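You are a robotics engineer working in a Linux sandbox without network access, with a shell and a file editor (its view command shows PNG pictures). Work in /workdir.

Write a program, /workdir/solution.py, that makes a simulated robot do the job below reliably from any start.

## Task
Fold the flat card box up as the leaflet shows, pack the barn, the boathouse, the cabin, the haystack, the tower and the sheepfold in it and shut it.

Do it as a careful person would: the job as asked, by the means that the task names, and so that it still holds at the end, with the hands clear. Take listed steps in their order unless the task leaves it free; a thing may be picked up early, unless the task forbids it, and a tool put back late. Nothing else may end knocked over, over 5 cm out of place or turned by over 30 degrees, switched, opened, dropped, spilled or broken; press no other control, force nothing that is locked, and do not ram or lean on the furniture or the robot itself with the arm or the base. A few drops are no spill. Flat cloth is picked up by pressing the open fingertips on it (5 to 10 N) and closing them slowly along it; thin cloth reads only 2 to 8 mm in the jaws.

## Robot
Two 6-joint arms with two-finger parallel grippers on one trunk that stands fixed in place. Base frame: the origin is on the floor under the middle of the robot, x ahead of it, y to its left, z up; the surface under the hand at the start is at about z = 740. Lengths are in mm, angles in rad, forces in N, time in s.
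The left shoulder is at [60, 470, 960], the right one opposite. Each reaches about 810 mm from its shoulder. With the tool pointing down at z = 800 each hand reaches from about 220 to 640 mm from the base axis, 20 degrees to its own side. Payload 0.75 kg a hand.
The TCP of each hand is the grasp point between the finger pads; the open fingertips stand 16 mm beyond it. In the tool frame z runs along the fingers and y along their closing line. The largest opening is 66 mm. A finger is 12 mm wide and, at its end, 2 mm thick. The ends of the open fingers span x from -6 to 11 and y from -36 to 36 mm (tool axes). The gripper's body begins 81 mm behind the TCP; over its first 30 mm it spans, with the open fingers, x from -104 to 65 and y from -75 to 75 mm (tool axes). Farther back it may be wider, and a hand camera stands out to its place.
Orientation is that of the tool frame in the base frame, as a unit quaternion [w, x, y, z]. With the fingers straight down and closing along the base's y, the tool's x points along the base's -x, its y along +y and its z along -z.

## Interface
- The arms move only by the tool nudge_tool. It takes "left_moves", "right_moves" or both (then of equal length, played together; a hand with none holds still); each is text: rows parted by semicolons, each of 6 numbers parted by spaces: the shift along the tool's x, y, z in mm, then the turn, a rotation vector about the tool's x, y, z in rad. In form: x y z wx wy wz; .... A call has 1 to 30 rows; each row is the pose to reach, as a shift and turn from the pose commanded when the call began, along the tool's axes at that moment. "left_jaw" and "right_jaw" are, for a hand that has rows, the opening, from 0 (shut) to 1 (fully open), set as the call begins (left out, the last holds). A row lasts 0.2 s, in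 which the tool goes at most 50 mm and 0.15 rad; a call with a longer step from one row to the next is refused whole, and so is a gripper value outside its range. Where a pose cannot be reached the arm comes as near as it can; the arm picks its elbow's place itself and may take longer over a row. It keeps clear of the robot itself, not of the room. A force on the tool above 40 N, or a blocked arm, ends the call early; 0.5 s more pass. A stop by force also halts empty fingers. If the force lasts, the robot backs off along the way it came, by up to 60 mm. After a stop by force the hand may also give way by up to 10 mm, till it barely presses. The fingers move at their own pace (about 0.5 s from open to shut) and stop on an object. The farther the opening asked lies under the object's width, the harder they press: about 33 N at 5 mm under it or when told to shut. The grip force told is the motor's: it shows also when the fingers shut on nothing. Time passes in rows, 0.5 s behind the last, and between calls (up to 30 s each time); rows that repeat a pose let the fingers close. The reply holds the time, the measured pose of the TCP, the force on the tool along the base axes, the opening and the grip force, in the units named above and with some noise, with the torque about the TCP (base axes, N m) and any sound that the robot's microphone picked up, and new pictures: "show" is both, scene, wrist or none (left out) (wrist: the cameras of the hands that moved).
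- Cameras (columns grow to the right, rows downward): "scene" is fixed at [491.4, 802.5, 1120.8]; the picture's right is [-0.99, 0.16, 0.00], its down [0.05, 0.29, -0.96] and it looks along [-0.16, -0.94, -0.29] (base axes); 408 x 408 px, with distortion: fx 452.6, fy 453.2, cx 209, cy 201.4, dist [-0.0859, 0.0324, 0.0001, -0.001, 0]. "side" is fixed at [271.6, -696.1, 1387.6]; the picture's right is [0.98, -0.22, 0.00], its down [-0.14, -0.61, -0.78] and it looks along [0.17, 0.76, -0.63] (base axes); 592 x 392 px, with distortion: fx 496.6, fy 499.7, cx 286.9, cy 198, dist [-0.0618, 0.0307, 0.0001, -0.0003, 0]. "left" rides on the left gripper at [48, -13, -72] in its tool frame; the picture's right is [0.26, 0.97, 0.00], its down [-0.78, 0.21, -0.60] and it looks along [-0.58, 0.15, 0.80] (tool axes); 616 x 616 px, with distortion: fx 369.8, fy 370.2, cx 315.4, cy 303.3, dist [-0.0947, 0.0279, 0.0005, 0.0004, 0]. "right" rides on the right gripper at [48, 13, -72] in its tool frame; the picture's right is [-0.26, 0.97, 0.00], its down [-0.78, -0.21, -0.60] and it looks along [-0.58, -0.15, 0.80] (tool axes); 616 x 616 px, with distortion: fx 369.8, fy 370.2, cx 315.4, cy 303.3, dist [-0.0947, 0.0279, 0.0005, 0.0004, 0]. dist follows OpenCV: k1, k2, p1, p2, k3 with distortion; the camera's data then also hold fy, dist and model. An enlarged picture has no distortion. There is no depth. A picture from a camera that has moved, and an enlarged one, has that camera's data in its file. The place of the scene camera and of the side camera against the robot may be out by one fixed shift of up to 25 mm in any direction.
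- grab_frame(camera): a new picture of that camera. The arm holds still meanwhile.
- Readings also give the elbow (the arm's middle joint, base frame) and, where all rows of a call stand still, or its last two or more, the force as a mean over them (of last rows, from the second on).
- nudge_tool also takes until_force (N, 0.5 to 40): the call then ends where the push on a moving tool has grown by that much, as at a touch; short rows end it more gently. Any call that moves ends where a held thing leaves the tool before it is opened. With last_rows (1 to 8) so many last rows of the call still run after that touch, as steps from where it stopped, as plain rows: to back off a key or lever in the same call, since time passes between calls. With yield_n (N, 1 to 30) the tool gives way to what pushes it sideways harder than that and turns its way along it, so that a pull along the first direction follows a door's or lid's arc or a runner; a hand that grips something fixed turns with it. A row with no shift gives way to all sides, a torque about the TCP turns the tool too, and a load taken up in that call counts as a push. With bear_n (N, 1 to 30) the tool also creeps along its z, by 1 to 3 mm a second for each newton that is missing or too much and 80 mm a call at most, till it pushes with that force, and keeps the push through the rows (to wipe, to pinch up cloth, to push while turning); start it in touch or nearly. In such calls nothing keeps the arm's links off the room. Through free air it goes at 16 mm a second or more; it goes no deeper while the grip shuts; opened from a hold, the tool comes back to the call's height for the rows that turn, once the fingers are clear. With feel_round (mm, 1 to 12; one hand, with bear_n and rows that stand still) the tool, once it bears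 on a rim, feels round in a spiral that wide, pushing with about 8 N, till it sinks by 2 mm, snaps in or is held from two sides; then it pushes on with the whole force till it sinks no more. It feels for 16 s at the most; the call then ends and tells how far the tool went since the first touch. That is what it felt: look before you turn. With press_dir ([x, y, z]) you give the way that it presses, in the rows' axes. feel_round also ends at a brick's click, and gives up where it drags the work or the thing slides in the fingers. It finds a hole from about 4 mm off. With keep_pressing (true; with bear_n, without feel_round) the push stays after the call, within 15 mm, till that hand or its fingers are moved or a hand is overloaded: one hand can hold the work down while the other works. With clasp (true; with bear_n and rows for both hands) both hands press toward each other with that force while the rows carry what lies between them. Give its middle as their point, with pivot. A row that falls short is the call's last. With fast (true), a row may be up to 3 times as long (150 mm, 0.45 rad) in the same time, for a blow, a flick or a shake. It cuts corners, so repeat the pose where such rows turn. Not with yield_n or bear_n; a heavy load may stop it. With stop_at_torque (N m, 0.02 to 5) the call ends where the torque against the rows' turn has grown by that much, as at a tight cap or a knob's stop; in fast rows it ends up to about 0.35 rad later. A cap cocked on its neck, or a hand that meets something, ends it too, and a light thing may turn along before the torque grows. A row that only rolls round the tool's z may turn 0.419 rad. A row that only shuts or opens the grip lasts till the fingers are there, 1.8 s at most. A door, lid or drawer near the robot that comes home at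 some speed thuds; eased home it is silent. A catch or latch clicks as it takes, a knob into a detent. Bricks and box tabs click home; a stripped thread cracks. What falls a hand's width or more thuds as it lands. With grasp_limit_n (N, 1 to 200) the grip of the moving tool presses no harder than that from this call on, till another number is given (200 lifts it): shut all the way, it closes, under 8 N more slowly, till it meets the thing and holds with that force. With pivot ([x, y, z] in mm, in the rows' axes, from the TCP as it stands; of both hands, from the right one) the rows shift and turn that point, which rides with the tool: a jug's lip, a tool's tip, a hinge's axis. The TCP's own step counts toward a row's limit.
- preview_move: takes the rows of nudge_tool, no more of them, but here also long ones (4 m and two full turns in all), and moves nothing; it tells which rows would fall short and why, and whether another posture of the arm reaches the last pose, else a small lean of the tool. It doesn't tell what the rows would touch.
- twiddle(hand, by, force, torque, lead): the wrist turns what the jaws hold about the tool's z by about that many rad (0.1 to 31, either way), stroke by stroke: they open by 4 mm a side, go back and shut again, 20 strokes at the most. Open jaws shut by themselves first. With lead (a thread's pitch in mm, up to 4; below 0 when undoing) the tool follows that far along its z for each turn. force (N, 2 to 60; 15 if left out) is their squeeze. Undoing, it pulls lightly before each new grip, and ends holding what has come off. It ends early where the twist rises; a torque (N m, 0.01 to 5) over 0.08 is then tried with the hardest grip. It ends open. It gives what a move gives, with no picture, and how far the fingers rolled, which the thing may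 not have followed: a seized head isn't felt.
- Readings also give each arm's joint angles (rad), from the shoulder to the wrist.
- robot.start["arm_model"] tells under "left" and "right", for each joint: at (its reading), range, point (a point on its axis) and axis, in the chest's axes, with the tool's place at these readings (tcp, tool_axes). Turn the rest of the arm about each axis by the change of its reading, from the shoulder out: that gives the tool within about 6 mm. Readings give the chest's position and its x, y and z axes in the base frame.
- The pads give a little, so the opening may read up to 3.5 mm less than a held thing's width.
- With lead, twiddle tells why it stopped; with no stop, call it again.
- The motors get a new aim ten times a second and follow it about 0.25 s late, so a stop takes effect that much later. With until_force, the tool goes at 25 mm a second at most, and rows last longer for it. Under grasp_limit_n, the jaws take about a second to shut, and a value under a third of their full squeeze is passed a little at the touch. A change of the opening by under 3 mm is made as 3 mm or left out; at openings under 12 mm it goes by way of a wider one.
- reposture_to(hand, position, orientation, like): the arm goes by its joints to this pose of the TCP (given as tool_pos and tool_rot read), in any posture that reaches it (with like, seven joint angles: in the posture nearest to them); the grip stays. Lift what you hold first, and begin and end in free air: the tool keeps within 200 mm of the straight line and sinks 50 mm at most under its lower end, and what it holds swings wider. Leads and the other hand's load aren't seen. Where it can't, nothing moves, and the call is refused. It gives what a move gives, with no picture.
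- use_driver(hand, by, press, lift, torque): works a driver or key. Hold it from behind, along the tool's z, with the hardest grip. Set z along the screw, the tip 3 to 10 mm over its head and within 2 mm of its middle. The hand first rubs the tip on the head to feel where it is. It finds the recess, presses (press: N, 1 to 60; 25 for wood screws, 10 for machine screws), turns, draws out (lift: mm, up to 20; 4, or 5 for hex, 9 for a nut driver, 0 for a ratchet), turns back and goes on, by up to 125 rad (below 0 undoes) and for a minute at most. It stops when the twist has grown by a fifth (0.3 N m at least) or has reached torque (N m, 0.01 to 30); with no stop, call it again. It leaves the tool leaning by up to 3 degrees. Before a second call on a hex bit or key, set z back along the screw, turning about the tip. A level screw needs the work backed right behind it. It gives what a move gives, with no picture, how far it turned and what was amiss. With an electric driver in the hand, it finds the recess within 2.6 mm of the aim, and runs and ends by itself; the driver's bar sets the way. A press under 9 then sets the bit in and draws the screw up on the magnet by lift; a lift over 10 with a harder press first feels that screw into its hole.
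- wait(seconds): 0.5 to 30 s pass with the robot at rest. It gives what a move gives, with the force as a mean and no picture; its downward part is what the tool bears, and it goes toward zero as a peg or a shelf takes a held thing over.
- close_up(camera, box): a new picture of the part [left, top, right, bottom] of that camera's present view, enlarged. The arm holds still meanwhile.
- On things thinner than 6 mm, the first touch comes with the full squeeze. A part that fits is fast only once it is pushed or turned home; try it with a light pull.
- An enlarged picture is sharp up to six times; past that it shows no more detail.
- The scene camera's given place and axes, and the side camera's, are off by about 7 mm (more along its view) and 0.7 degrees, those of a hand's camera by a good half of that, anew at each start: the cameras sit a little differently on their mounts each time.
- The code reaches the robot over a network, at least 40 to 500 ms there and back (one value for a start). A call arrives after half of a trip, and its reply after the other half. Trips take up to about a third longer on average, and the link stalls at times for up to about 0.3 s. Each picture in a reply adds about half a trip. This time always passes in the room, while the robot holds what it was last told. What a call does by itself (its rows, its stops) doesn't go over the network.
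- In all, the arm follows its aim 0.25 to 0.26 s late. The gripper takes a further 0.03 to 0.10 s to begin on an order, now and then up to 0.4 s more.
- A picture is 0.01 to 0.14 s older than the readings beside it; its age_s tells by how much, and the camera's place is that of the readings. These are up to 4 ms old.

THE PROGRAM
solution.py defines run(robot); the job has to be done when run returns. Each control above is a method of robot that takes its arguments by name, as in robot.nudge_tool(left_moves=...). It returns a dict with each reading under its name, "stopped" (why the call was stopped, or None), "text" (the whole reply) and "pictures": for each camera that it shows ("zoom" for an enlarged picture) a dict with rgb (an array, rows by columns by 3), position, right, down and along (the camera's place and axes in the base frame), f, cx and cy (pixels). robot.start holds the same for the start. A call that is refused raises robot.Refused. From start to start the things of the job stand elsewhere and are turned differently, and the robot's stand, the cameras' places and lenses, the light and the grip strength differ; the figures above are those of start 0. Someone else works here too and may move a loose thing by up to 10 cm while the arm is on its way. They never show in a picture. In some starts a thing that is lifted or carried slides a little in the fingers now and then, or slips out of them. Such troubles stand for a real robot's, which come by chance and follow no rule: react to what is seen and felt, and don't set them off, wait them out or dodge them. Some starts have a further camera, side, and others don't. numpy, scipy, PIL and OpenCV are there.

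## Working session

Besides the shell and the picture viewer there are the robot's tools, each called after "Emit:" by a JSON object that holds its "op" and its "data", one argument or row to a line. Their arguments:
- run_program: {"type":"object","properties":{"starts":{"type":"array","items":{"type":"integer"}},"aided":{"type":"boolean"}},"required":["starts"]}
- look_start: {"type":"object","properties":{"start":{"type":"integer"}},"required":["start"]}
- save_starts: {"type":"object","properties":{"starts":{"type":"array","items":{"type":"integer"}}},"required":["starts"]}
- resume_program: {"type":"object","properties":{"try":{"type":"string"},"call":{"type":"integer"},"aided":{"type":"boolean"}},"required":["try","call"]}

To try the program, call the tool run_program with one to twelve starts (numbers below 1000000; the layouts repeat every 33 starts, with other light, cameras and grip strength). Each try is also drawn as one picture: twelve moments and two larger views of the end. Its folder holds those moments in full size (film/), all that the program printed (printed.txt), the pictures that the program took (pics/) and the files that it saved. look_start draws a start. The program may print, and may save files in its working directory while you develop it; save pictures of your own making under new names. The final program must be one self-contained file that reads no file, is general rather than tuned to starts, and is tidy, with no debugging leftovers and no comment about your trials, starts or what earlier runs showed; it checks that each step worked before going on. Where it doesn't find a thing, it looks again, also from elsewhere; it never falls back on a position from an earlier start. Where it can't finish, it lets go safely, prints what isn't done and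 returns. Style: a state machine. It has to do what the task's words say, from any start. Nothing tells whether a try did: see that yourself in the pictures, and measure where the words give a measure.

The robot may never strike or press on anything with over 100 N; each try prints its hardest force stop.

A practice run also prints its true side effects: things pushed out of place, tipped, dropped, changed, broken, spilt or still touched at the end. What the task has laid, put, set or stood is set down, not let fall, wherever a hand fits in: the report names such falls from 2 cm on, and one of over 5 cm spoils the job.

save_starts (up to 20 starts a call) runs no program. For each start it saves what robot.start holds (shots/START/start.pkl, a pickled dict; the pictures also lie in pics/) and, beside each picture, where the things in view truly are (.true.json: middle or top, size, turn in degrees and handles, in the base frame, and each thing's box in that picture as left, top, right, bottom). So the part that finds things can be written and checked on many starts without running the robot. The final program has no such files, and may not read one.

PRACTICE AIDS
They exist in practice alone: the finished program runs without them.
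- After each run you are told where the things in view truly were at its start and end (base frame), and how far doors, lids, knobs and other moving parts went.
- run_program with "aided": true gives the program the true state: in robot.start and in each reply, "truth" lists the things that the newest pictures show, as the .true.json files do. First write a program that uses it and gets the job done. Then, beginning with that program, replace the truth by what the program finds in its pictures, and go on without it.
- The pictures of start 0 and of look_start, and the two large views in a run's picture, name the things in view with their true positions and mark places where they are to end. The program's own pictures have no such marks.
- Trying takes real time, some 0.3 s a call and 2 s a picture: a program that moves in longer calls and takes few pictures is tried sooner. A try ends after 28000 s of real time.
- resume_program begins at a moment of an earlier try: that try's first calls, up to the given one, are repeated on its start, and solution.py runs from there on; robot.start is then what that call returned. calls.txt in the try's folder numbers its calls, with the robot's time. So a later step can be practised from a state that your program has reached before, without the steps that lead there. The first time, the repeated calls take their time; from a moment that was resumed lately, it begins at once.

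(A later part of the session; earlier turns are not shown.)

```bash
cd /workdir && cat fin/a_geom.py fin/b_arm.py
```

```text
"""Fold a flat postal box, pack six model buildings in it and shut it.

Lengths are in mm and angles in degrees, apart from joint angles (rad).  The box frame has its
origin under the middle of the box's floor, y towards the lid and z up.
"""
import re
from collections import Counter, namedtuple

import cv2
import numpy as np
from scipy.spatial import cKDTree
from scipy.spatial.transform import Rotation

HANDS = ("left", "right")
TABLE_Z = 740.0
X, Y, Z = np.eye(3)
NO_FORCE = np.zeros(3)


class Trouble(Exception):
    """A step cannot go on as planned."""


# ------------------------------------------------------------------------------------ geometry

def vec(*values):
    return np.array(values, float)


def unit(v):
    v = np.asarray(v, float)
    return v / np.maximum(np.linalg.norm(v, axis=-1, keepdims=True), 1e-9)


def cos(degrees):
    return np.cos(np.radians(degrees))


def sin(degrees):
    return np.sin(np.radians(degrees))


def angle_of(x, y):
    return np.degrees(np.arctan2(y, x))


def rotation(rotvec):
    return cv2.Rodrigues(np.asarray(rotvec, float))[0]


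def rotvec_of(matrix):
    return Rotation.from_matrix(matrix).as_rotvec()


def turn(axis, degrees):
    return rotation(axis * np.radians(degrees))


def pose(rot=np.eye(3), position=(0, 0, 0)):
    matrix = np.eye(4)
    matrix[:3, :3] = rot
    matrix[:3, 3] = position
    return matrix


def shift(x, y, z):
    return pose(position=(x, y, z))


def on_table(x, y, yaw):
    return pose(turn(Z, yaw), (x, y, TABLE_Z))


def yaw_of(p):
    return angle_of(p[0, 0], p[1, 0])


def inverse(p):
    return pose(p[:3, :3].T, -p[:3, :3].T @ p[:3, 3])


def apply(p, points):
    return np.asarray(points, float) @ p[:3, :3].T + p[:3, 3]


def twist(v):
    """The pose of a small motion: three turns (degrees), then three shifts."""
    return pose(rotation(np.radians(v[:3])), v[3:6])


def twist_of(p):
    return np.r_[np.degrees(rotvec_of(p[:3, :3])), p[:3, 3]]


def blend(a, b, share):
    rot = a[:3, :3] @ rotation(share * rotvec_of(a[:3, :3].T @ b[:3, :3]))
    return pose(rot, a[:3, 3] + share * (b[:3, 3] - a[:3, 3]))


def gap(a, b):
    """Distance (mm) and angle (rad) between two poses."""
    return np.linalg.norm(a[:3, 3] - b[:3, 3]), np.linalg.norm(rotvec_of(a[:3, :3].T @ b[:3, :3]))


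def tool(fingers, camera_side):
    """Tool orientation from the way the fingers point and the side its camera is on."""
    z = unit(fingers)
    x = unit(np.asarray(camera_side, float) - z * (z @ camera_side))
    return np.column_stack([x, np.cross(z, x), z])


def lean(towards_x, towards_y):
    """Straight down, with the fingertips swung so many degrees towards +x and +y."""
    return unit([np.tan(np.radians(towards_x)), np.tan(np.radians(towards_y)), -1])


def in_xy(degrees):
    return vec(cos(degrees), sin(degrees), 0)


def in_yz(degrees):
    return vec(0, cos(degrees), sin(degrees))



def robust_step(misses, start, prior, spread, scale):
    """One Gauss-Newton step from start towards no misses and the prior; misses beyond scale count less.

    Returns the new values and their information matrix.
    """
    now = misses(start)
    slopes = np.column_stack([(misses(start + 1e-3 * way) - now) / 1e-3 for way in np.eye(len(start))])
    step = np.zeros(len(start))
    for widening in (4, 2, 1, 1, 1):
        weighted = slopes.T / (1 + ((now + slopes @ step) / (scale * widening)) ** 2)
        information = weighted @ slopes + np.diag(spread ** -2.0)
        step = -np.linalg.solve(information, weighted @ now + (start - prior) / spread ** 2)
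    return start + step, information

# ---------------------------------------------------------------------------------------- arms

JOINTS = [0, 1, 3, 4, 5, 6]
UPPER_ARM, ELBOW_BEND = np.hypot(60, 300), np.arctan2(60, 300)
FOREARM, WRIST_TO_TCP, WRIST_REACH = 300.0, 199.8, 603.0
OPEN = 66.0
JOINT_STIFFNESS = vec(127, 260, 230, 40, 130, 15)      # N m / rad


def fingertip(finger=0, width=0.0):
    """A fingertip in the tool frame; finger is +1 or -1 along y, 0 for the middle."""
    return vec(2.5, finger * width / 2, 16)


def tip_at(rot, point, finger=0, width=0.0):
    return pose(rot, np.asarray(point, float) - rot @ fingertip(finger, width))


def finger_towards(rot, direction):
    return 1 if rot[:, 1] @ direction > 0 else -1


class Arm:
    """Kinematics of one arm, what has been learnt of its errors, and its present aim."""

    def __init__(self, name, start):
        model = start["arm_model"][name]
        self.name = name
        self.sign = np.sign(model["axis"][0][2])
        self.limits = np.array(model["range"])[JOINTS] + [0.03, -0.03]
        self.shoulder = vec(60, -470 * self.sign, 960)
        self.take(start)
        self.given_mount = inverse(self.reading) @ camera_pose(start["pictures"][name])
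        self.set_errors(np.zeros(18))
        self.drift = np.zeros(6)        # the way each joint moved last, -1 to 1
        self.grey = None                # how its camera shows the colour of the table
        self.stand_still()

    def set_errors(self, errors):
        """Offsets of the six joints' readings, a twist of the camera's mount, and one of the arm's base."""
        self.errors = errors
        self.offset = np.radians(errors[:6])
        self.mount = self.given_mount @ twist(errors[6:12])
        self.base = shift(*self.shoulder) @ twist(errors[12:]) @ shift(*-self.shoulder)

    def take(self, reply):
        w, x, y, z = reply[self.name + "_tool_rot"]
        self.reading = pose(Rotation.from_quat([x, y, z, w]).as_matrix(), reply[self.name + "_tool_pos"])
        self.joints = self.solve(self.reading)[0]
        self.width = reply[self.name + "_gripper_width"]

    def stand_still(self):
        self.command, self.aim, self.push = self.reading, self.joints, NO_FORCE

    def true_pose(self, joints):
        return self.base @ self.chain(joints + self.offset)[0]

    def chain(self, q):
        """Tool pose, joint axes and points on them."""
        base = rotation(Z * self.sign * q[0])
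        elbow = self.shoulder + UPPER_ARM * (base @ rotation(Y * (q[1] + ELBOW_BEND)))[:, 2]
        fore = base @ rotation(Y * (q[1] + q[2]))
        wrist = elbow + FOREARM * fore[:, 2]
        rolled = fore @ rotation(Z * self.sign * q[3])
        rot = rolled @ rotation(Y * q[4]) @ rotation(Z * self.sign * q[5])
        axes = np.array([Z * self.sign, base[:, 1], base[:, 1],
                         self.sign * fore[:, 2], rolled[:, 1], self.sign * rot[:, 2]])
        points = np.array([self.shoulder, self.shoulder, elbow, wrist, wrist, wrist])
        return pose(rot, wrist + WRIST_TO_TCP * rot[:, 2]), axes, points

    def solve(self, goal):
        """Joint angles for a tool pose, and the distance from the shoulder to the wrist."""
        v = goal[:3, 3] - WRIST_TO_TCP * goal[:3, 2] - self.shoulder
        span = np.linalg.norm(v)
        bend = np.arccos(np.clip((span ** 2 - UPPER_ARM ** 2 - FOREARM ** 2) / (2 * UPPER_ARM * FOREARM), -1, 1))
        pitch = (np.arctan2(np.hypot(v[0], v[1]), v[2]) - ELBOW_BEND
                 - np.arctan2(FOREARM * np.sin(bend), UPPER_ARM + FOREARM * np.cos(bend)))
        heading = np.arctan2(v[1], v[0])
        w = (rotation(Z * heading) @ rotation(Y * (pitch + bend + ELBOW_BEND))).T @ goal[:3, :3]
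        return vec(self.sign * heading, pitch, bend + ELBOW_BEND, self.sign * np.arctan2(w[1, 2], w[0, 2]),
                   np.arccos(np.clip(w[2, 2], -1, 1)), self.sign * np.arctan2(w[2, 1], -w[2, 0])), span

    def reach(self, goal):
        """Joint readings for a true tool pose, and the room (about mm) left to the arm's limits."""
        q, span = self.solve(inverse(self.base) @ goal)
        q = q - self.offset
        inside = np.minimum(q - self.limits[:, 0], self.limits[:, 1] - q).min()
        return q, min(WRIST_REACH - span, 200 * inside)

    def commands(self, plan, frozen):
        """Poses to command so that the soft, sticky joints follow a plan of (pose, force) rows."""
        solved = [self.reach(goal) for goal, _ in plan]
        if min(room for _, room in solved) < -2:
            raise Trouble(f"the {self.name} arm cannot reach")
        out = []
        for (q, _), (_, push) in zip(solved, plan):
            if not frozen:
                self.drift = np.clip(self.drift + (q - self.aim) / np.radians(0.08), -1, 1)
            self.aim, self.push = q, push
            tcp, axes, points = self.chain(q + self.offset)
            give = np.cross(axes, tcp[:3, 3] - points) @ push / 1000 / JOINT_STIFFNESS
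            out.append(self.chain(q + self.lag(tcp, points) + give)[0])
        return out

    def lag(self, tcp, points):
        """How far friction keeps each joint behind its command; the shoulder's grows with the reach."""
        lever = np.linalg.norm((0.5 * (tcp[:3, 3] + points[3]) - self.shoulder)[:2])
        raising = np.clip(1.25 + (lever - 430) * 0.0058, 1.0, 2.2)
        friction = vec(0.17, (raising + 0.7) / 2, 0.47, 0.28, 0.3, 0.33)
        return np.radians(vec(0, (0.7 - raising) / 2, 0, 0, 0, 0) + friction * self.drift)


def camera_pose(picture):
    u, _, vt = np.linalg.svd(np.column_stack([picture["right"], picture["down"], picture["along"]]))
    return pose(u @ vt, picture["position"])


class Rig:
    """Both arms.  Poses and forces are given in the frame `self.frame`."""

    def __init__(self, robot):
        self.robot = robot
        self.arms = {hand: Arm(hand, robot.start) for hand in HANDS}
        self.frame = np.eye(4)
        self.clicks = 0

    def call(self, name, **arguments):
        try:
            reply = getattr(self.robot, name)(**arguments)
        except self.robot.Refused as refusal:
            raise Trouble(f"{name} was refused: {refusal}") from None
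        for arm in self.arms.values():
            arm.take(reply)
        self.clicks += reply.get("text", "").count("click")
        return reply

    def wait(self, seconds):
        self.call("wait", seconds=seconds)

    def pose(self, hand):
        """Where the tool is."""
        arm = self.arms[hand]
        return inverse(self.frame) @ arm.true_pose(arm.joints)

    def aim(self, hand):
        """Where the tool was last sent."""
        arm = self.arms[hand]
        return inverse(self.frame) @ arm.true_pose(arm.aim)

    def tip(self, hand, finger=0):
        return apply(self.pose(hand), fingertip(finger, self.arms[hand].width))

    def play(self, commands, jaws, **options):
        """Send commanded poses, a row each; if the robot stops, returns the number of rows played and its reason."""
        count = len(next(iter(commands.values())))
        for first in range(0, count, 30):
            arguments = dict(options)
            for hand, poses in commands.items():
                back = inverse(self.arms[hand].command)
                steps = [back @ p for p in poses[first:first + 30]]
                arguments[hand + "_moves"] = ";".join(
                    "%.2f %.2f %.2f %.4f %.4f %.4f" % (*s[:3, 3], *rotvec_of(s[:3, :3])) for s in steps)
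                if hand in jaws and first == 0:
                    arguments[hand + "_jaw"] = float(np.clip(jaws[hand] / OPEN, 0, 1))
            reason = self.call("nudge_tool", **arguments).get("stopped")
            for hand, poses in commands.items():
                self.arms[hand].command = poses[first:first + 30][-1]
            if reason:
                row = re.search(r"row (\d+)", reason)
                return first + (int(row[1]) if row else 30), reason
        return None

    def rows(self, commands):
        """The commands with rows put in wherever a step is longer than the robot allows."""
        last = {hand: self.arms[hand].command for hand in commands}
        out = {hand: [] for hand in commands}
        for row in zip(*commands.values()):
            gaps = np.array([gap(last[hand], p) for hand, p in zip(commands, row)])
            count = max(1, int(np.ceil((gaps / [48, 0.145]).max())))
            for hand, p in zip(commands, row):
                out[hand] += [blend(last[hand], p, (i + 1) / count) for i in range(count)]
                last[hand] = p
        return out

    def follow(self, plans, jaws, frozen, **options):
        """Play plans to their end, and tell whether something left the jaws meanwhile.

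        A hand that is stopped while it presses hard on purpose goes on with less force.
        """
        commands = self.rows({hand: self.arms[hand].commands(plan, frozen) for hand, plan in plans.items()})
        stop = self.play(commands, jaws, **options)
        if not stop:
            return False
        played, reason = stop
        left = {hand: plan[min(len(plan) * played // len(commands[hand]), len(plan) - 1):] for hand, plan in plans.items()}
        holding = {hand: [(arm.true_pose(arm.aim), arm.push)] * 3
                   for hand, arm in self.arms.items() if hand not in plans and arm.push.any()}
        for arm in self.arms.values():
            arm.stand_still()
        slipped = "held thing" in reason
        if not slipped:
            hand = "left" if "left hand" in reason else "right"
            owner = left if hand in plans else holding
            if hand not in owner or np.linalg.norm(owner[hand][0][1]) < 10:
                raise Trouble(f"the {hand} hand met something")
            owner[hand] = [(goal, 0.8 * push) for goal, push in owner[hand]]
        if holding:
            self.follow(holding, {}, True)
        return self.follow(left, jaws, frozen, **options) or slipped

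    def move_both(self, ways, jaws=None, step=20.0, swing=0.1, rest=0, frozen=False, **options):
        """Move hands together through poses or (pose, force) pairs, `step` mm and `swing` rad a row."""
        plans = {hand: [] for hand in ways}
        now = {hand: (self.frame @ self.aim(hand), self.arms[hand].push) for hand in ways}
        for way in zip(*ways.values()):
            way = [w if isinstance(w, tuple) else (w, NO_FORCE) for w in way]
            then = {hand: (self.frame @ p, self.frame[:3, :3] @ f) for hand, (p, f) in zip(ways, way)}
            sizes = np.array([(*gap(now[h][0], then[h][0]), np.linalg.norm(then[h][1] - now[h][1])) for h in ways])
            count = max(1, int(np.ceil((sizes / [step, swing, 3.0]).max())))
            for hand in ways:
                (p0, f0), (p1, f1) = now[hand], then[hand]
                plans[hand] += [(blend(p0, p1, share), f0 + share * (f1 - f0)) for share in np.arange(1, count + 1) / count]
            now = then
        return self.follow({hand: plan + plan[-1:] * rest for hand, plan in plans.items()}, jaws or {}, frozen, **options)

    def move(self, hand, *ways, jaw=None, **options):
        return self.move_both({hand: ways}, {} if jaw is None else {hand: jaw}, **options)

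    def rise(self, hand, height):
        """Stop pushing, then go straight up till the fingertips are at least that high."""
        here = self.aim(hand)
        ways = [self.within_reach(hand, shift(0, 0, max(0, height - self.tip(hand)[2])) @ here)]
        if self.arms[hand].push.any():
            ways.insert(0, self.pose(hand))
        self.move(hand, *ways, step=30)

    def within_reach(self, hand, goal):
        """The pose, drawn towards the shoulder and kept off the joints' limits as far as it has to be."""
        arm, goal = self.arms[hand], self.frame @ goal
        for _ in range(60):
            if arm.solve(inverse(arm.base) @ goal)[1] < WRIST_REACH - 6:
                break
            goal = shift(*5 * unit((arm.shoulder - goal[:3, 3]) * [1, 1, 0])) @ goal
        return inverse(self.frame) @ arm.true_pose(np.clip(arm.reach(goal)[0], *arm.limits.T))

    def route(self, hand, start, goal, count=6):
        """Poses on a way that goes joint by joint, no lower than its lower end."""
        arm = self.arms[hand]
        first, last = (arm.reach(self.frame @ p)[0] for p in (start, goal))
        poses = [inverse(self.frame) @ arm.true_pose(first + (last - first) * i / count) for i in range(1, count)]
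        raised = [shift(0, 0, max(0, min(start[2, 3], goal[2, 3]) - p[2, 3])) @ p for p in poses]
        return [r if arm.reach(self.frame @ r)[1] > 5 else p for r, p in zip(raised, poses)] + [goal]

    def travel(self, goals, jaws=None):
        """Through free air, to the goals or to poses near them in reach."""
        ways = {hand: self.route(hand, self.aim(hand), self.within_reach(hand, goal)) for hand, goal in goals.items()}
        self.move_both(ways, jaws, step=44, swing=0.14)

    def viewpoint(self, hand, rot, target, distance):
        """The tool pose from which the camera sees the target clear of the fingers."""
        mount = self.arms[hand].mount
        return pose(rot, np.asarray(target, float) - rot @ (mount[:3, 3] + distance * unit(mount[:3, 2] - 0.4 * mount[:3, 1])))

    def snapshots(self, hands):
        reply = self.call("nudge_tool", show="wrist", **{hand + "_moves": "0 0 0 0 0 0" for hand in hands})
        return [Picture(reply["pictures"][hand], self.arms[hand]) for hand in hands]

    def photograph(self, views):
        """Take the hands to their views, each (orientation, target, distance), for a picture each."""
        self.travel({hand: self.viewpoint(hand, *view) for hand, view in views.items()}, dict.fromkeys(views, OPEN))
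        return self.snapshots(views)
```

```bash
cd /workdir && cat fin/c_box.py fin/d_see.py
```

```text
# ------------------------------------------------------------------------------------- the box

CARD = 3.0


def mirrored(outline):
    return [(-x, y) for x, y in outline][::-1]


def symmetric(half):
    return half + mirrored(half)


SIDE = [(81.5, -73.4), (130.5, -73.4), (130.5, 73.4), (81.5, 73.4)]
FRONT_EAR = [(84.8, -73.4), (84.8, -132.8), (118.6, -132.8), (128.6, -112.7), (128.6, -73.4)]
BACK_EAR = [(84.8, 73.4), (128.6, 73.4), (128.6, 110.2), (118.5, 130.2), (84.8, 130.2)]
WING = [(77, 132.4), (87.1, 134.8), (98.1, 144), (108.8, 159.3), (118, 177.5), (118, 246.7), (77, 263)]
SLOT = [(26, -72), (26, -67.3), (62, -67.3), (62, -72)]

# panel: (the panel it hangs on, a point of the crease, the crease's axis, outline), all as laid flat
PANELS = {
    "floor": (None, (0, 0), X, symmetric([(81.5, -76.5), (81.5, 76.5)])),
    "right side": ("floor", (81.5, 0), -Y, SIDE),
    "left side": ("floor", (-81.5, 0), Y, mirrored(SIDE)),
    "right front ear": ("right side", (0, -73.4), -X, FRONT_EAR),
    "left front ear": ("left side", (0, -73.4), -X, mirrored(FRONT_EAR)),
    "right back ear": ("right side", (0, 73.4), X, BACK_EAR),
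    "left back ear": ("left side", (0, 73.4), X, mirrored(BACK_EAR)),
    "front wall": ("floor", (0, -76.5), -X, symmetric([(82.9, -125.6), (82.9, -82), (81.5, -76.5)])),
    "wall top": ("front wall", (0, -125.6), -X, symmetric([(78.7, -132.4), (78.7, -125.6)])),
    "inner wall": ("wall top", (0, -132.4), -X,
                   symmetric([(26, -179), (28, -182), (59, -182), (61, -179), (75.9, -179), (78.7, -132.4)])),
    "back wall": ("floor", (0, 76.5), X, symmetric([(81.4, 76.5), (81.4, 125.7)])),
    "lid": ("back wall", (0, 125.7), X, symmetric([(77, 125.7), (77, 268.6)])),
    "right lid wing": ("lid", (77, 0), -Y, WING),
    "left lid wing": ("lid", (-77, 0), Y, mirrored(WING)),
    "lid flap": ("lid", (0, 268.6), X, symmetric([(72.7, 268.6), (60.5, 310.2)])),
}
PLAN_SCALE, PLAN_CORNER = 4, vec(-140, -190)


def draw_plan():
    """The flat blank as a picture of panel numbers, -1 where there is no card."""
    plan = np.full((510 * PLAN_SCALE, 280 * PLAN_SCALE), -1, np.int16)
    shapes = [(i, panel[3]) for i, panel in enumerate(PANELS.values())] + [(-1, SLOT), (-1, mirrored(SLOT))]
    for number, outline in shapes:
        cv2.fillPoly(plan, [np.round((np.array(outline) - PLAN_CORNER) * PLAN_SCALE).astype(np.int32)], number)
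    return plan


PLAN = draw_plan()


def panel_at(points):
    cells = np.round((points[..., :2] - PLAN_CORNER) * PLAN_SCALE)
    cells = np.clip(cells, 0, np.array(PLAN.shape[::-1]) - 1).astype(int)
    return PLAN[cells[..., 1], cells[..., 0]]


def sample_edges(spacing=3.0):
    """Points along the panels' edges at half thickness, their outward normals, and their panels."""
    points, normals, owners = [], [], []
    shapes = [(i, panel[3]) for i, panel in enumerate(PANELS.values())] + [(0, SLOT), (0, mirrored(SLOT))]
    for number, outline in shapes:
        corners = np.column_stack([outline, np.full(len(outline), CARD / 2)])
        for a, b in zip(corners, np.roll(corners, -1, axis=0)):
            count = int(np.linalg.norm(b - a) / spacing)
            for i in range(count if count > 1 else 0):
                points.append(a + (i + 0.5) / count * (b - a))
                normals.append(np.cross(unit(b - a), Z))
                owners.append(number)
    return np.array(points), np.array(normals), np.array(owners)


EDGE_POINTS, EDGE_NORMALS, EDGE_PANELS = sample_edges()
EDGE_IS_CUT = panel_at(EDGE_POINTS + EDGE_NORMALS) < 0
EDGE_IS_FLUTED = EDGE_IS_CUT & (np.abs(EDGE_NORMALS[:, 0]) > 0.5)
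NUMBER = {name: i for i, name in enumerate(PANELS)}


class Box:
    """The box's place on the table (x, y, yaw) and the angles of its creases (0 is flat)."""

    def __init__(self, place, angles=None):
        self.place = np.array(place, float)
        self.angles = np.zeros(len(PANELS)) if angles is None else np.array(angles, float)

    def __getitem__(self, name):
        return self.angles[NUMBER[name]]

    def folded(self, angles):
        box = Box(self.place, self.angles)
        for name, angle in angles.items():
            box.angles[NUMBER[name]] = angle
        return box

    def frame(self):
        return on_table(*self.place)

    def holds(self, place):
        """Whether a place is over the floor, between the walls."""
        return bool(np.all(np.abs(apply(inverse(self.frame()), (*place[:2], 0))[:2]) < (75, 66)))

    def panel_poses(self):
        poses = []
        for (parent, (x, y), axis, _), angle in zip(PANELS.values(), self.angles):
            crease, rot = vec(x, y, CARD / 2), turn(axis, angle)
            poses.append(poses[NUMBER[parent]] @ pose(rot, crease - rot @ crease) if parent else self.frame())
        return np.array(poses)

    def edges(self):
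        """Edge points, their outward normals and their panels' normals, in the base frame."""
        poses = self.panel_poses()[EDGE_PANELS]
        points = np.einsum("nij,nj->ni", poses[:, :3, :3], EDGE_POINTS) + poses[:, :3, 3]
        return points, np.einsum("nij,nj->ni", poses[:, :3, :3], EDGE_NORMALS), poses[:, :3, 2]

    def walls(self):
        """Points all over the panels, apart from the floor, in the base frame."""
        points = grid(np.arange(-130, 131, 3.0), np.arange(-181, 311, 3.0), CARD / 2).reshape(-1, 3)
        numbers = panel_at(points)
        return np.vstack([apply(p, points[numbers == i]) for i, p in enumerate(self.panel_poses()) if i])

    def depths(self, eye, points):
        """How far from the eye the rays through the points meet card first; inf where they don't."""
        rays = unit(points - eye)
        depths = np.full(len(points), np.inf)
        for number, panel in enumerate(self.panel_poses()):
            origin, ways = apply(inverse(panel), eye), rays @ panel[:3, :3]
            reach = (CARD / 2 - origin[2]) / np.where(np.abs(ways[:, 2]) < 1e-6, 1e-6, ways[:, 2])
            hit = (reach > 0) & (panel_at(origin + reach[:, None] * ways) == number)
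            depths = np.where(hit, np.minimum(depths, reach), depths)
        return depths


# -------------------------------------------------------------------------------------- seeing

CARD_WARMTH = 0.40          # log(red / blue) of card, less that of the grey table
FINGERTIP_ROW = 195         # a hand's own fingers show below this row of its pictures


class Picture:
    """A hand camera's picture, split into brightness and two colour channels."""

    def __init__(self, data, arm):
        self.data, self.arm, self.joints = data, arm, arm.joints
        self.rgb = cv2.GaussianBlur(data["rgb"].astype(np.float32), (0, 0), 0.7)
        red, green, blue = np.log(self.rgb + 14).transpose(2, 0, 1)
        self.light, self.warm, self.green = green.copy(), red - blue, green - (red + blue) / 2
        dark = self.rgb[..., 0] < 0.42 * np.percentile(self.rgb[..., 0], 80)
        if arm.grey is None:
            arm.grey = self.table_colour(~dark & (self.rgb.max(axis=2) < 245))
        self.warm -= arm.grey[0]
        self.green -= arm.grey[1]
        self.tan = np.clip(self.warm / CARD_WARMTH, 0, 1)
        black = dark & (cv2.blur(self.warm, (5, 5)) < 1.45 * CARD_WARMTH)
        black = cv2.morphologyEx(black.astype(np.uint8), cv2.MORPH_OPEN, np.ones((11, 11)))
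        black[FINGERTIP_ROW] = 0
        _, patches, sizes, _ = cv2.connectedComponentsWithStats(black)
        reaching_in = np.isin(patches, np.r_[patches[0], patches[-1], patches[:, 0], patches[:, -1]])
        robot = black * (reaching_in & (sizes[patches, cv2.CC_STAT_AREA] > 3000))
        self.clear = cv2.erode(1 - robot, np.ones((11, 11)), borderValue=0).astype(np.float32)

    def table_colour(self, usable):
        """The colour that is common in the picture and has card's colour common beside it."""
        counts, bounds = np.histogram(self.warm[usable], np.arange(-0.6, 1.6, 0.01))
        counts = cv2.GaussianBlur(counts.astype(float), (0, 0), 3).ravel()
        step = round(100 * CARD_WARMTH)
        table = usable & (np.abs(self.warm - bounds[np.argmax(counts[:-step] * counts[step:])]) < 0.08)
        return np.median(self.warm[table]), np.median(self.green[table])

    def camera(self):
        return self.arm.true_pose(self.joints) @ self.arm.mount

    def project(self, points, camera=None):
        """Pixels of points; those behind the camera land outside the picture."""
        camera = self.camera() if camera is None else camera
        local = (np.asarray(points, float) - camera[:3, 3]) @ camera[:3, :3]
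        flat = local[..., :2] / np.maximum(local[..., 2:], 1e-3)
        x, y = np.moveaxis(np.clip(flat, -2, 2), -1, 0)
        k1, k2, p1, p2, _ = self.data["dist"]
        square = x * x + y * y
        radial = 1 + k1 * square + k2 * square ** 2
        u = x * radial + 2 * p1 * x * y + p2 * (square + 2 * x * x)
        v = y * radial + p1 * (square + 2 * y * y) + 2 * p2 * x * y
        return np.stack([self.data["f"] * u + self.data["cx"], self.data["fy"] * v + self.data["cy"]], axis=-1)

    def lines(self, camera, points, tangents, outwards):
        """Edge points in the picture, with the unit normals there that lead off the card."""
        pixels = self.project(points, camera)
        normals = unit(self.project(points + tangents, camera) - pixels)[:, ::-1] * [1, -1]
        way = np.sum(normals * (self.project(points + outwards, camera) - pixels), axis=1)
        return pixels, normals * np.where(way < 0, -1, 1)[:, None]

    def cardness(self):
        """1 on card, -1 on other things, 0 where the robot is in the way."""
        card = (np.abs(self.warm - CARD_WARMTH - 0.08) < 0.25) & (np.abs(self.green - 0.04) < 0.08)
        return (2 * card - 1).astype(np.float32) * self.clear


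def sample(image, pixels):
    count = pixels.size // 2
    table = np.resize(pixels.astype(np.float32), (count // 256 + 1, 256, 2))
    return cv2.remap(image, table, None, cv2.INTER_LINEAR).ravel()[:count].reshape(pixels.shape[:-1])


def grid(xs, ys, z):
    x, y = np.meshgrid(xs, ys)
    return np.stack([x, y, np.full(x.shape, z)], axis=-1)


def profiles(image, pixels, normals, radius):
    """The image across each edge, in half pixels out to 4 beyond the radius, smoothed along the edge."""
    offsets = np.arange(-radius - 4, radius + 4.1, 0.5)
    across = pixels[:, None] + normals[:, None] * offsets[:, None]
    along = normals[:, None, ::-1] * [1, -1]
    return sum(sample(image, across + step * along) for step in (-3, 0, 3)) / 3


def drops(profile):
    return profile[:, 6:-10] - profile[:, 10:-6]


def peaks(responses, radius):
    """The offset and the height of each response's peak."""
    peak = responses[:, 1:-1].argmax(axis=1) + 1
    before, top, after = (responses[np.arange(len(peak)), peak + i] for i in (-1, 0, 1))
    between = np.clip(0.5 * (before - after) / np.minimum(before - 2 * top + after, -1e-6), -1, 1)
    return 0.5 * (peak + between) - radius, top


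def search_box(pictures, box, turns):
    """Rough place of the box: its shape, turned in these ways, is slid over the pictured table."""
    cell, half = 4.0, 360.0
    xs, ys = np.arange(-240, 960, cell), np.arange(-760, 700, cell)
    tables = [sample(p.cardness(), p.project(grid(xs, ys, TABLE_Z + CARD))) for p in pictures]
    best = (-np.inf, None)
    for yaw in box.place[2] + turns:
        poses = Box([*box.place[:2], yaw], box.angles).panel_poses()
        outlines = [apply(p, np.insert(panel[3], 2, CARD, axis=1)) for p, panel in zip(poses, PANELS.values())]
        scores = 0
        for picture, table in zip(pictures, tables):
            eye = picture.camera()[:3, 3]
            shape = np.zeros((int(2 * half / cell) + 1,) * 2, np.float32)
            for corners in outlines:
                cast = eye + (corners - eye) * (eye[2] - TABLE_Z - CARD) / np.maximum(eye[2] - corners[:, 2:], 20)
                cv2.fillPoly(shape, [np.round((cast[:, :2] - box.place[:2] + half) / cell).astype(np.int32)], 1)
            scores = scores + cv2.matchTemplate(table, 2 * shape - cv2.dilate(shape, np.ones((13, 13))), cv2.TM_CCORR)
        _, score, _, (column, row) = cv2.minMaxLoc(scores)
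        if score > best[0]:
            best = score, Box([xs[column] + half, ys[row] + half, yaw], box.angles)
    return best[1]


# ------------------------------------------------------------ learning the arms' errors

ERROR_SPREAD = vec(1.5, 0.6, 0.6, 4, 2, 2, 0.3, 0.3, 0.3, 3, 3, 3, 0.4, 0.4, 0.2, 4, 4, 1.5)


def fit_camera(picture, blank):
    """The camera's pose against the flat blank and the weights of a twist of it, or None."""
    camera = inverse(blank.frame()) @ picture.camera()
    points, outwards = EDGE_POINTS[EDGE_IS_CUT] + Z * CARD / 2, EDGE_NORMALS[EDGE_IS_CUT]
    rim = np.all([panel_at(points + reach * outwards) < 0 for reach in (4, 7, 10)], axis=0)
    tan = picture.rgb[..., 0] + 14 - np.exp(picture.arm.grey[0]) * (picture.rgb[..., 2] + 14)
    tan = np.where(picture.warm > 2.5 * CARD_WARMTH, 0, tan / np.percentile(tan, 90)).astype(np.float32)
    for radius in (24, 16, 10, 6, 4, 3, 2, 2):
        pixels, normals = picture.lines(camera, points, np.cross(outwards, Z), outwards)
        found, drop = peaks(drops(profiles(tan, pixels, normals, radius)), radius)
        targets = pixels + normals * found[:, None]
        visible = (sample(picture.clear, pixels) > 0.5) & (rim | (radius < 4))
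        good = visible & (sample(picture.clear, targets) > 0.5) & (drop > 0.15)
        if good.sum() < 40:
            return None
        facing = np.sum(unit(camera[:3, 3] - points) * outwards, axis=1) > 0.1
        weights = np.where(facing & (radius < 4), 0.4, 1.0)[good]

        def misses(v):
            moved = picture.project(points[good], camera @ twist(v))
            return np.sum((moved - targets[good]) * normals[good], axis=1) * weights

        step, information = robust_step(misses, np.zeros(6), 0, np.repeat([3, 12], 3), max(0.5, radius / 5))
        close = np.sum(np.abs(misses(step)) < 1)
        camera = camera @ twist(step)
    if close < 0.6 * visible.sum():
        return None
    spread = 2 * np.linalg.inv(information) + np.diag([0.04 ** 2] * 3 + [0.2 ** 2] * 3)
    return camera, np.linalg.inv(np.linalg.cholesky(spread))


def sight_blank(pictures, blank):
    """(picture, camera against the blank, weights) for each picture that shows the blank well."""
    fits = [(p, fit_camera(p, search_box([p], blank, np.arange(-9, 10, 3)))) for p in pictures]
    return [(p, *fit) for p, fit in fits if fit]


def calibrate(arms, series):
    """Fit both arms' errors to series of sightings, each of the blank lying in one place.

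    Returns the blank as it lay last, and for each hand the number of those sightings that agree.
    """
    def seen_place(picture, camera, _):
        frame = picture.camera() @ inverse(camera)
        return (*frame[:2, 3], yaw_of(frame))

    def misses(v):
        for arm, errors in zip(arms, v[:36].reshape(2, 18)):
            arm.set_errors(errors)
        return np.concatenate([weights @ twist_of(inverse(on_table(*place) @ camera) @ picture.camera())
                               for place, sightings in zip(v[36:].reshape(-1, 3), series)
                               for picture, camera, weights in sightings])

    places = np.ravel([np.median([seen_place(*s) for s in sightings], axis=0) for sightings in series])
    v = prior = np.r_[np.zeros(36), places]
    for scale in (200, 20, 6, 3, 2):
        v = robust_step(misses, v, prior, np.r_[ERROR_SPREAD, ERROR_SPREAD, np.full(len(places), 100)], scale)[0]
    errors = np.linalg.norm(misses(v).reshape(-1, 6), axis=1)[-len(series[-1]):]
    agreeing = [s[0].arm for s, error in zip(series[-1], errors) if error < 6]
    return Box(v[-3:]), [agreeing.count(arm) for arm in arms]


# ---------------------------------------------------------------------- following the box

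# which edge points, the offsets to their visible rims, where they were found, and how well (0 to 1)
Edges = namedtuple("Edges", "numbers rims pixels normals weights strength")


def find_edges(picture, box, radius):
    """Look for the edges that the box should show in a picture, within a radius (pixels).

    An edge shows as a step from card to table, as the dark band of the flutes, or as a step of shade.
    """
    camera = picture.camera()
    eye = camera[:3, 3]
    points, outwards, faces = box.edges()
    tangents, rays, distance = np.cross(outwards, faces), unit(points - eye), np.linalg.norm(points - eye, axis=1)
    across = unit(np.cross(tangents, rays))
    across *= np.where(np.sum(across * outwards, axis=1) < 0, -1, 1)[:, None]
    behind = box.depths(eye, points + 4 * across)
    outline = np.isinf(behind)
    fluted = ~outline & EDGE_IS_FLUTED & (np.sum(rays * outwards, axis=1) < -0.4)
    bent = np.abs(box.angles[EDGE_PANELS]) > 30
    shaded = ~outline & ~fluted & (bent | EDGE_IS_CUT & (behind > distance + 10))
    thickness = np.where(EDGE_IS_CUT, np.abs(np.sum(faces * across, axis=1)), outline) * ~fluted
    rims = across * (CARD / 2 * thickness)[:, None]
    pixels, normals = picture.lines(camera, points + rims, tangents, across)
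    unhidden = box.depths(eye, points - 0.5 * outwards) > distance - 5
    used = np.flatnonzero((outline | fluted | shaded) & unhidden & (sample(picture.clear, pixels) > 0.5))
    pixels, normals, outline, fluted = pixels[used], normals[used], outline[used, None], fluted[used, None]
    light = profiles(picture.light, pixels, normals, radius)
    band = np.minimum(light[:, 1:-15], light[:, 15:-1]) - light[:, 8:-8]
    shade = np.abs(drops(light)) / 0.1
    responses = np.where(outline, drops(profiles(picture.tan, pixels, normals, radius)) / 0.4,
                         np.where(fluted, np.maximum(band / 0.15, np.minimum(0.5 * shade, 0.9)), shade))
    found, strength = peaks(responses, radius)
    targets = pixels + normals * found[:, None]
    crowd = cKDTree(pixels).query_ball_point(pixels, 2.2, return_length=True)
    weights = np.where(outline | fluted, 1, 0.5).ravel() * sample(picture.clear, targets) / crowd
    return Edges(used, rims[used], targets, normals, weights, np.clip(strength, 0, 1))


def support(pictures, box, radius=2):
    """The weight of the box's edges that the pictures bear out, and of all that should show."""
    found = [find_edges(p, box, radius) for p in pictures]
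    return sum(e.weights @ e.strength for e in found), sum(e.weights.sum() for e in found)


def refine_box(pictures, box, radii):
    """Fit the box's place and all creases that have been bent to the edges in the pictures."""
    free = np.flatnonzero(box.angles)
    cameras = [p.camera() for p in pictures]

    def box_of(v):
        changed = Box(v[:3])
        changed.angles[free] = v[3:]
        return changed

    def misses(v):
        points = box_of(v).edges()[0]
        return np.concatenate([[0]] + [
            np.sum((picture.project(points[e.numbers] + e.rims, camera) - e.pixels) * e.normals, axis=1)
            * e.weights * (e.strength > 0.4) for picture, camera, e in zip(pictures, cameras, found)])

    v = prior = np.r_[box.place, box.angles[free]]
    for radius in radii:
        found = [find_edges(p, box_of(v), radius) for p in pictures]
        spread = np.r_[20, 20, 10, np.full(len(free), 3 if radius < 9 else 0.1)]
        v = robust_step(misses, v, prior, spread, max(0.6, radius / 5))[0]
    return box_of(v)


def fit_box(pictures, guesses, doubts):
    """Fit the best of some guesses to the pictures; doubts gives, for some creases, a range to try throughout."""
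    def merit(trial):
        borne, due = support(pictures, trial, 3)
        return borne - 0.5 * due

    box = max((refine_box(pictures, guess, (14, 9, 7, 5)) for guess in guesses), key=merit)
    for name, (low, high) in list(doubts.items()) * min(len(doubts), 2):
        box = max([box] + [box.folded({name: a}) for a in np.arange(low, high, 5)], key=merit)
    box = refine_box(pictures, box, (5, 3, 2))
    borne, due = support(pictures, box)
    return box, borne / (due + 30)


def locate_box(pictures, guesses, doubts):
    """The box as the pictures show it, wherever on the table it now is; None if they don't."""
    box, quality = fit_box(pictures, guesses, doubts)
    if quality < 0.65:
        moved = search_box(pictures, guesses[0], np.arange(-48, 49, 4))
        moved = search_box(pictures, moved, np.arange(-6, 7, 2))
        there = fit_box(pictures, [Box(moved.place, guess.angles) for guess in guesses], doubts)
        box, quality = max((box, quality), there, key=lambda fit: fit[1])
    return box if quality > 0.5 else None
```

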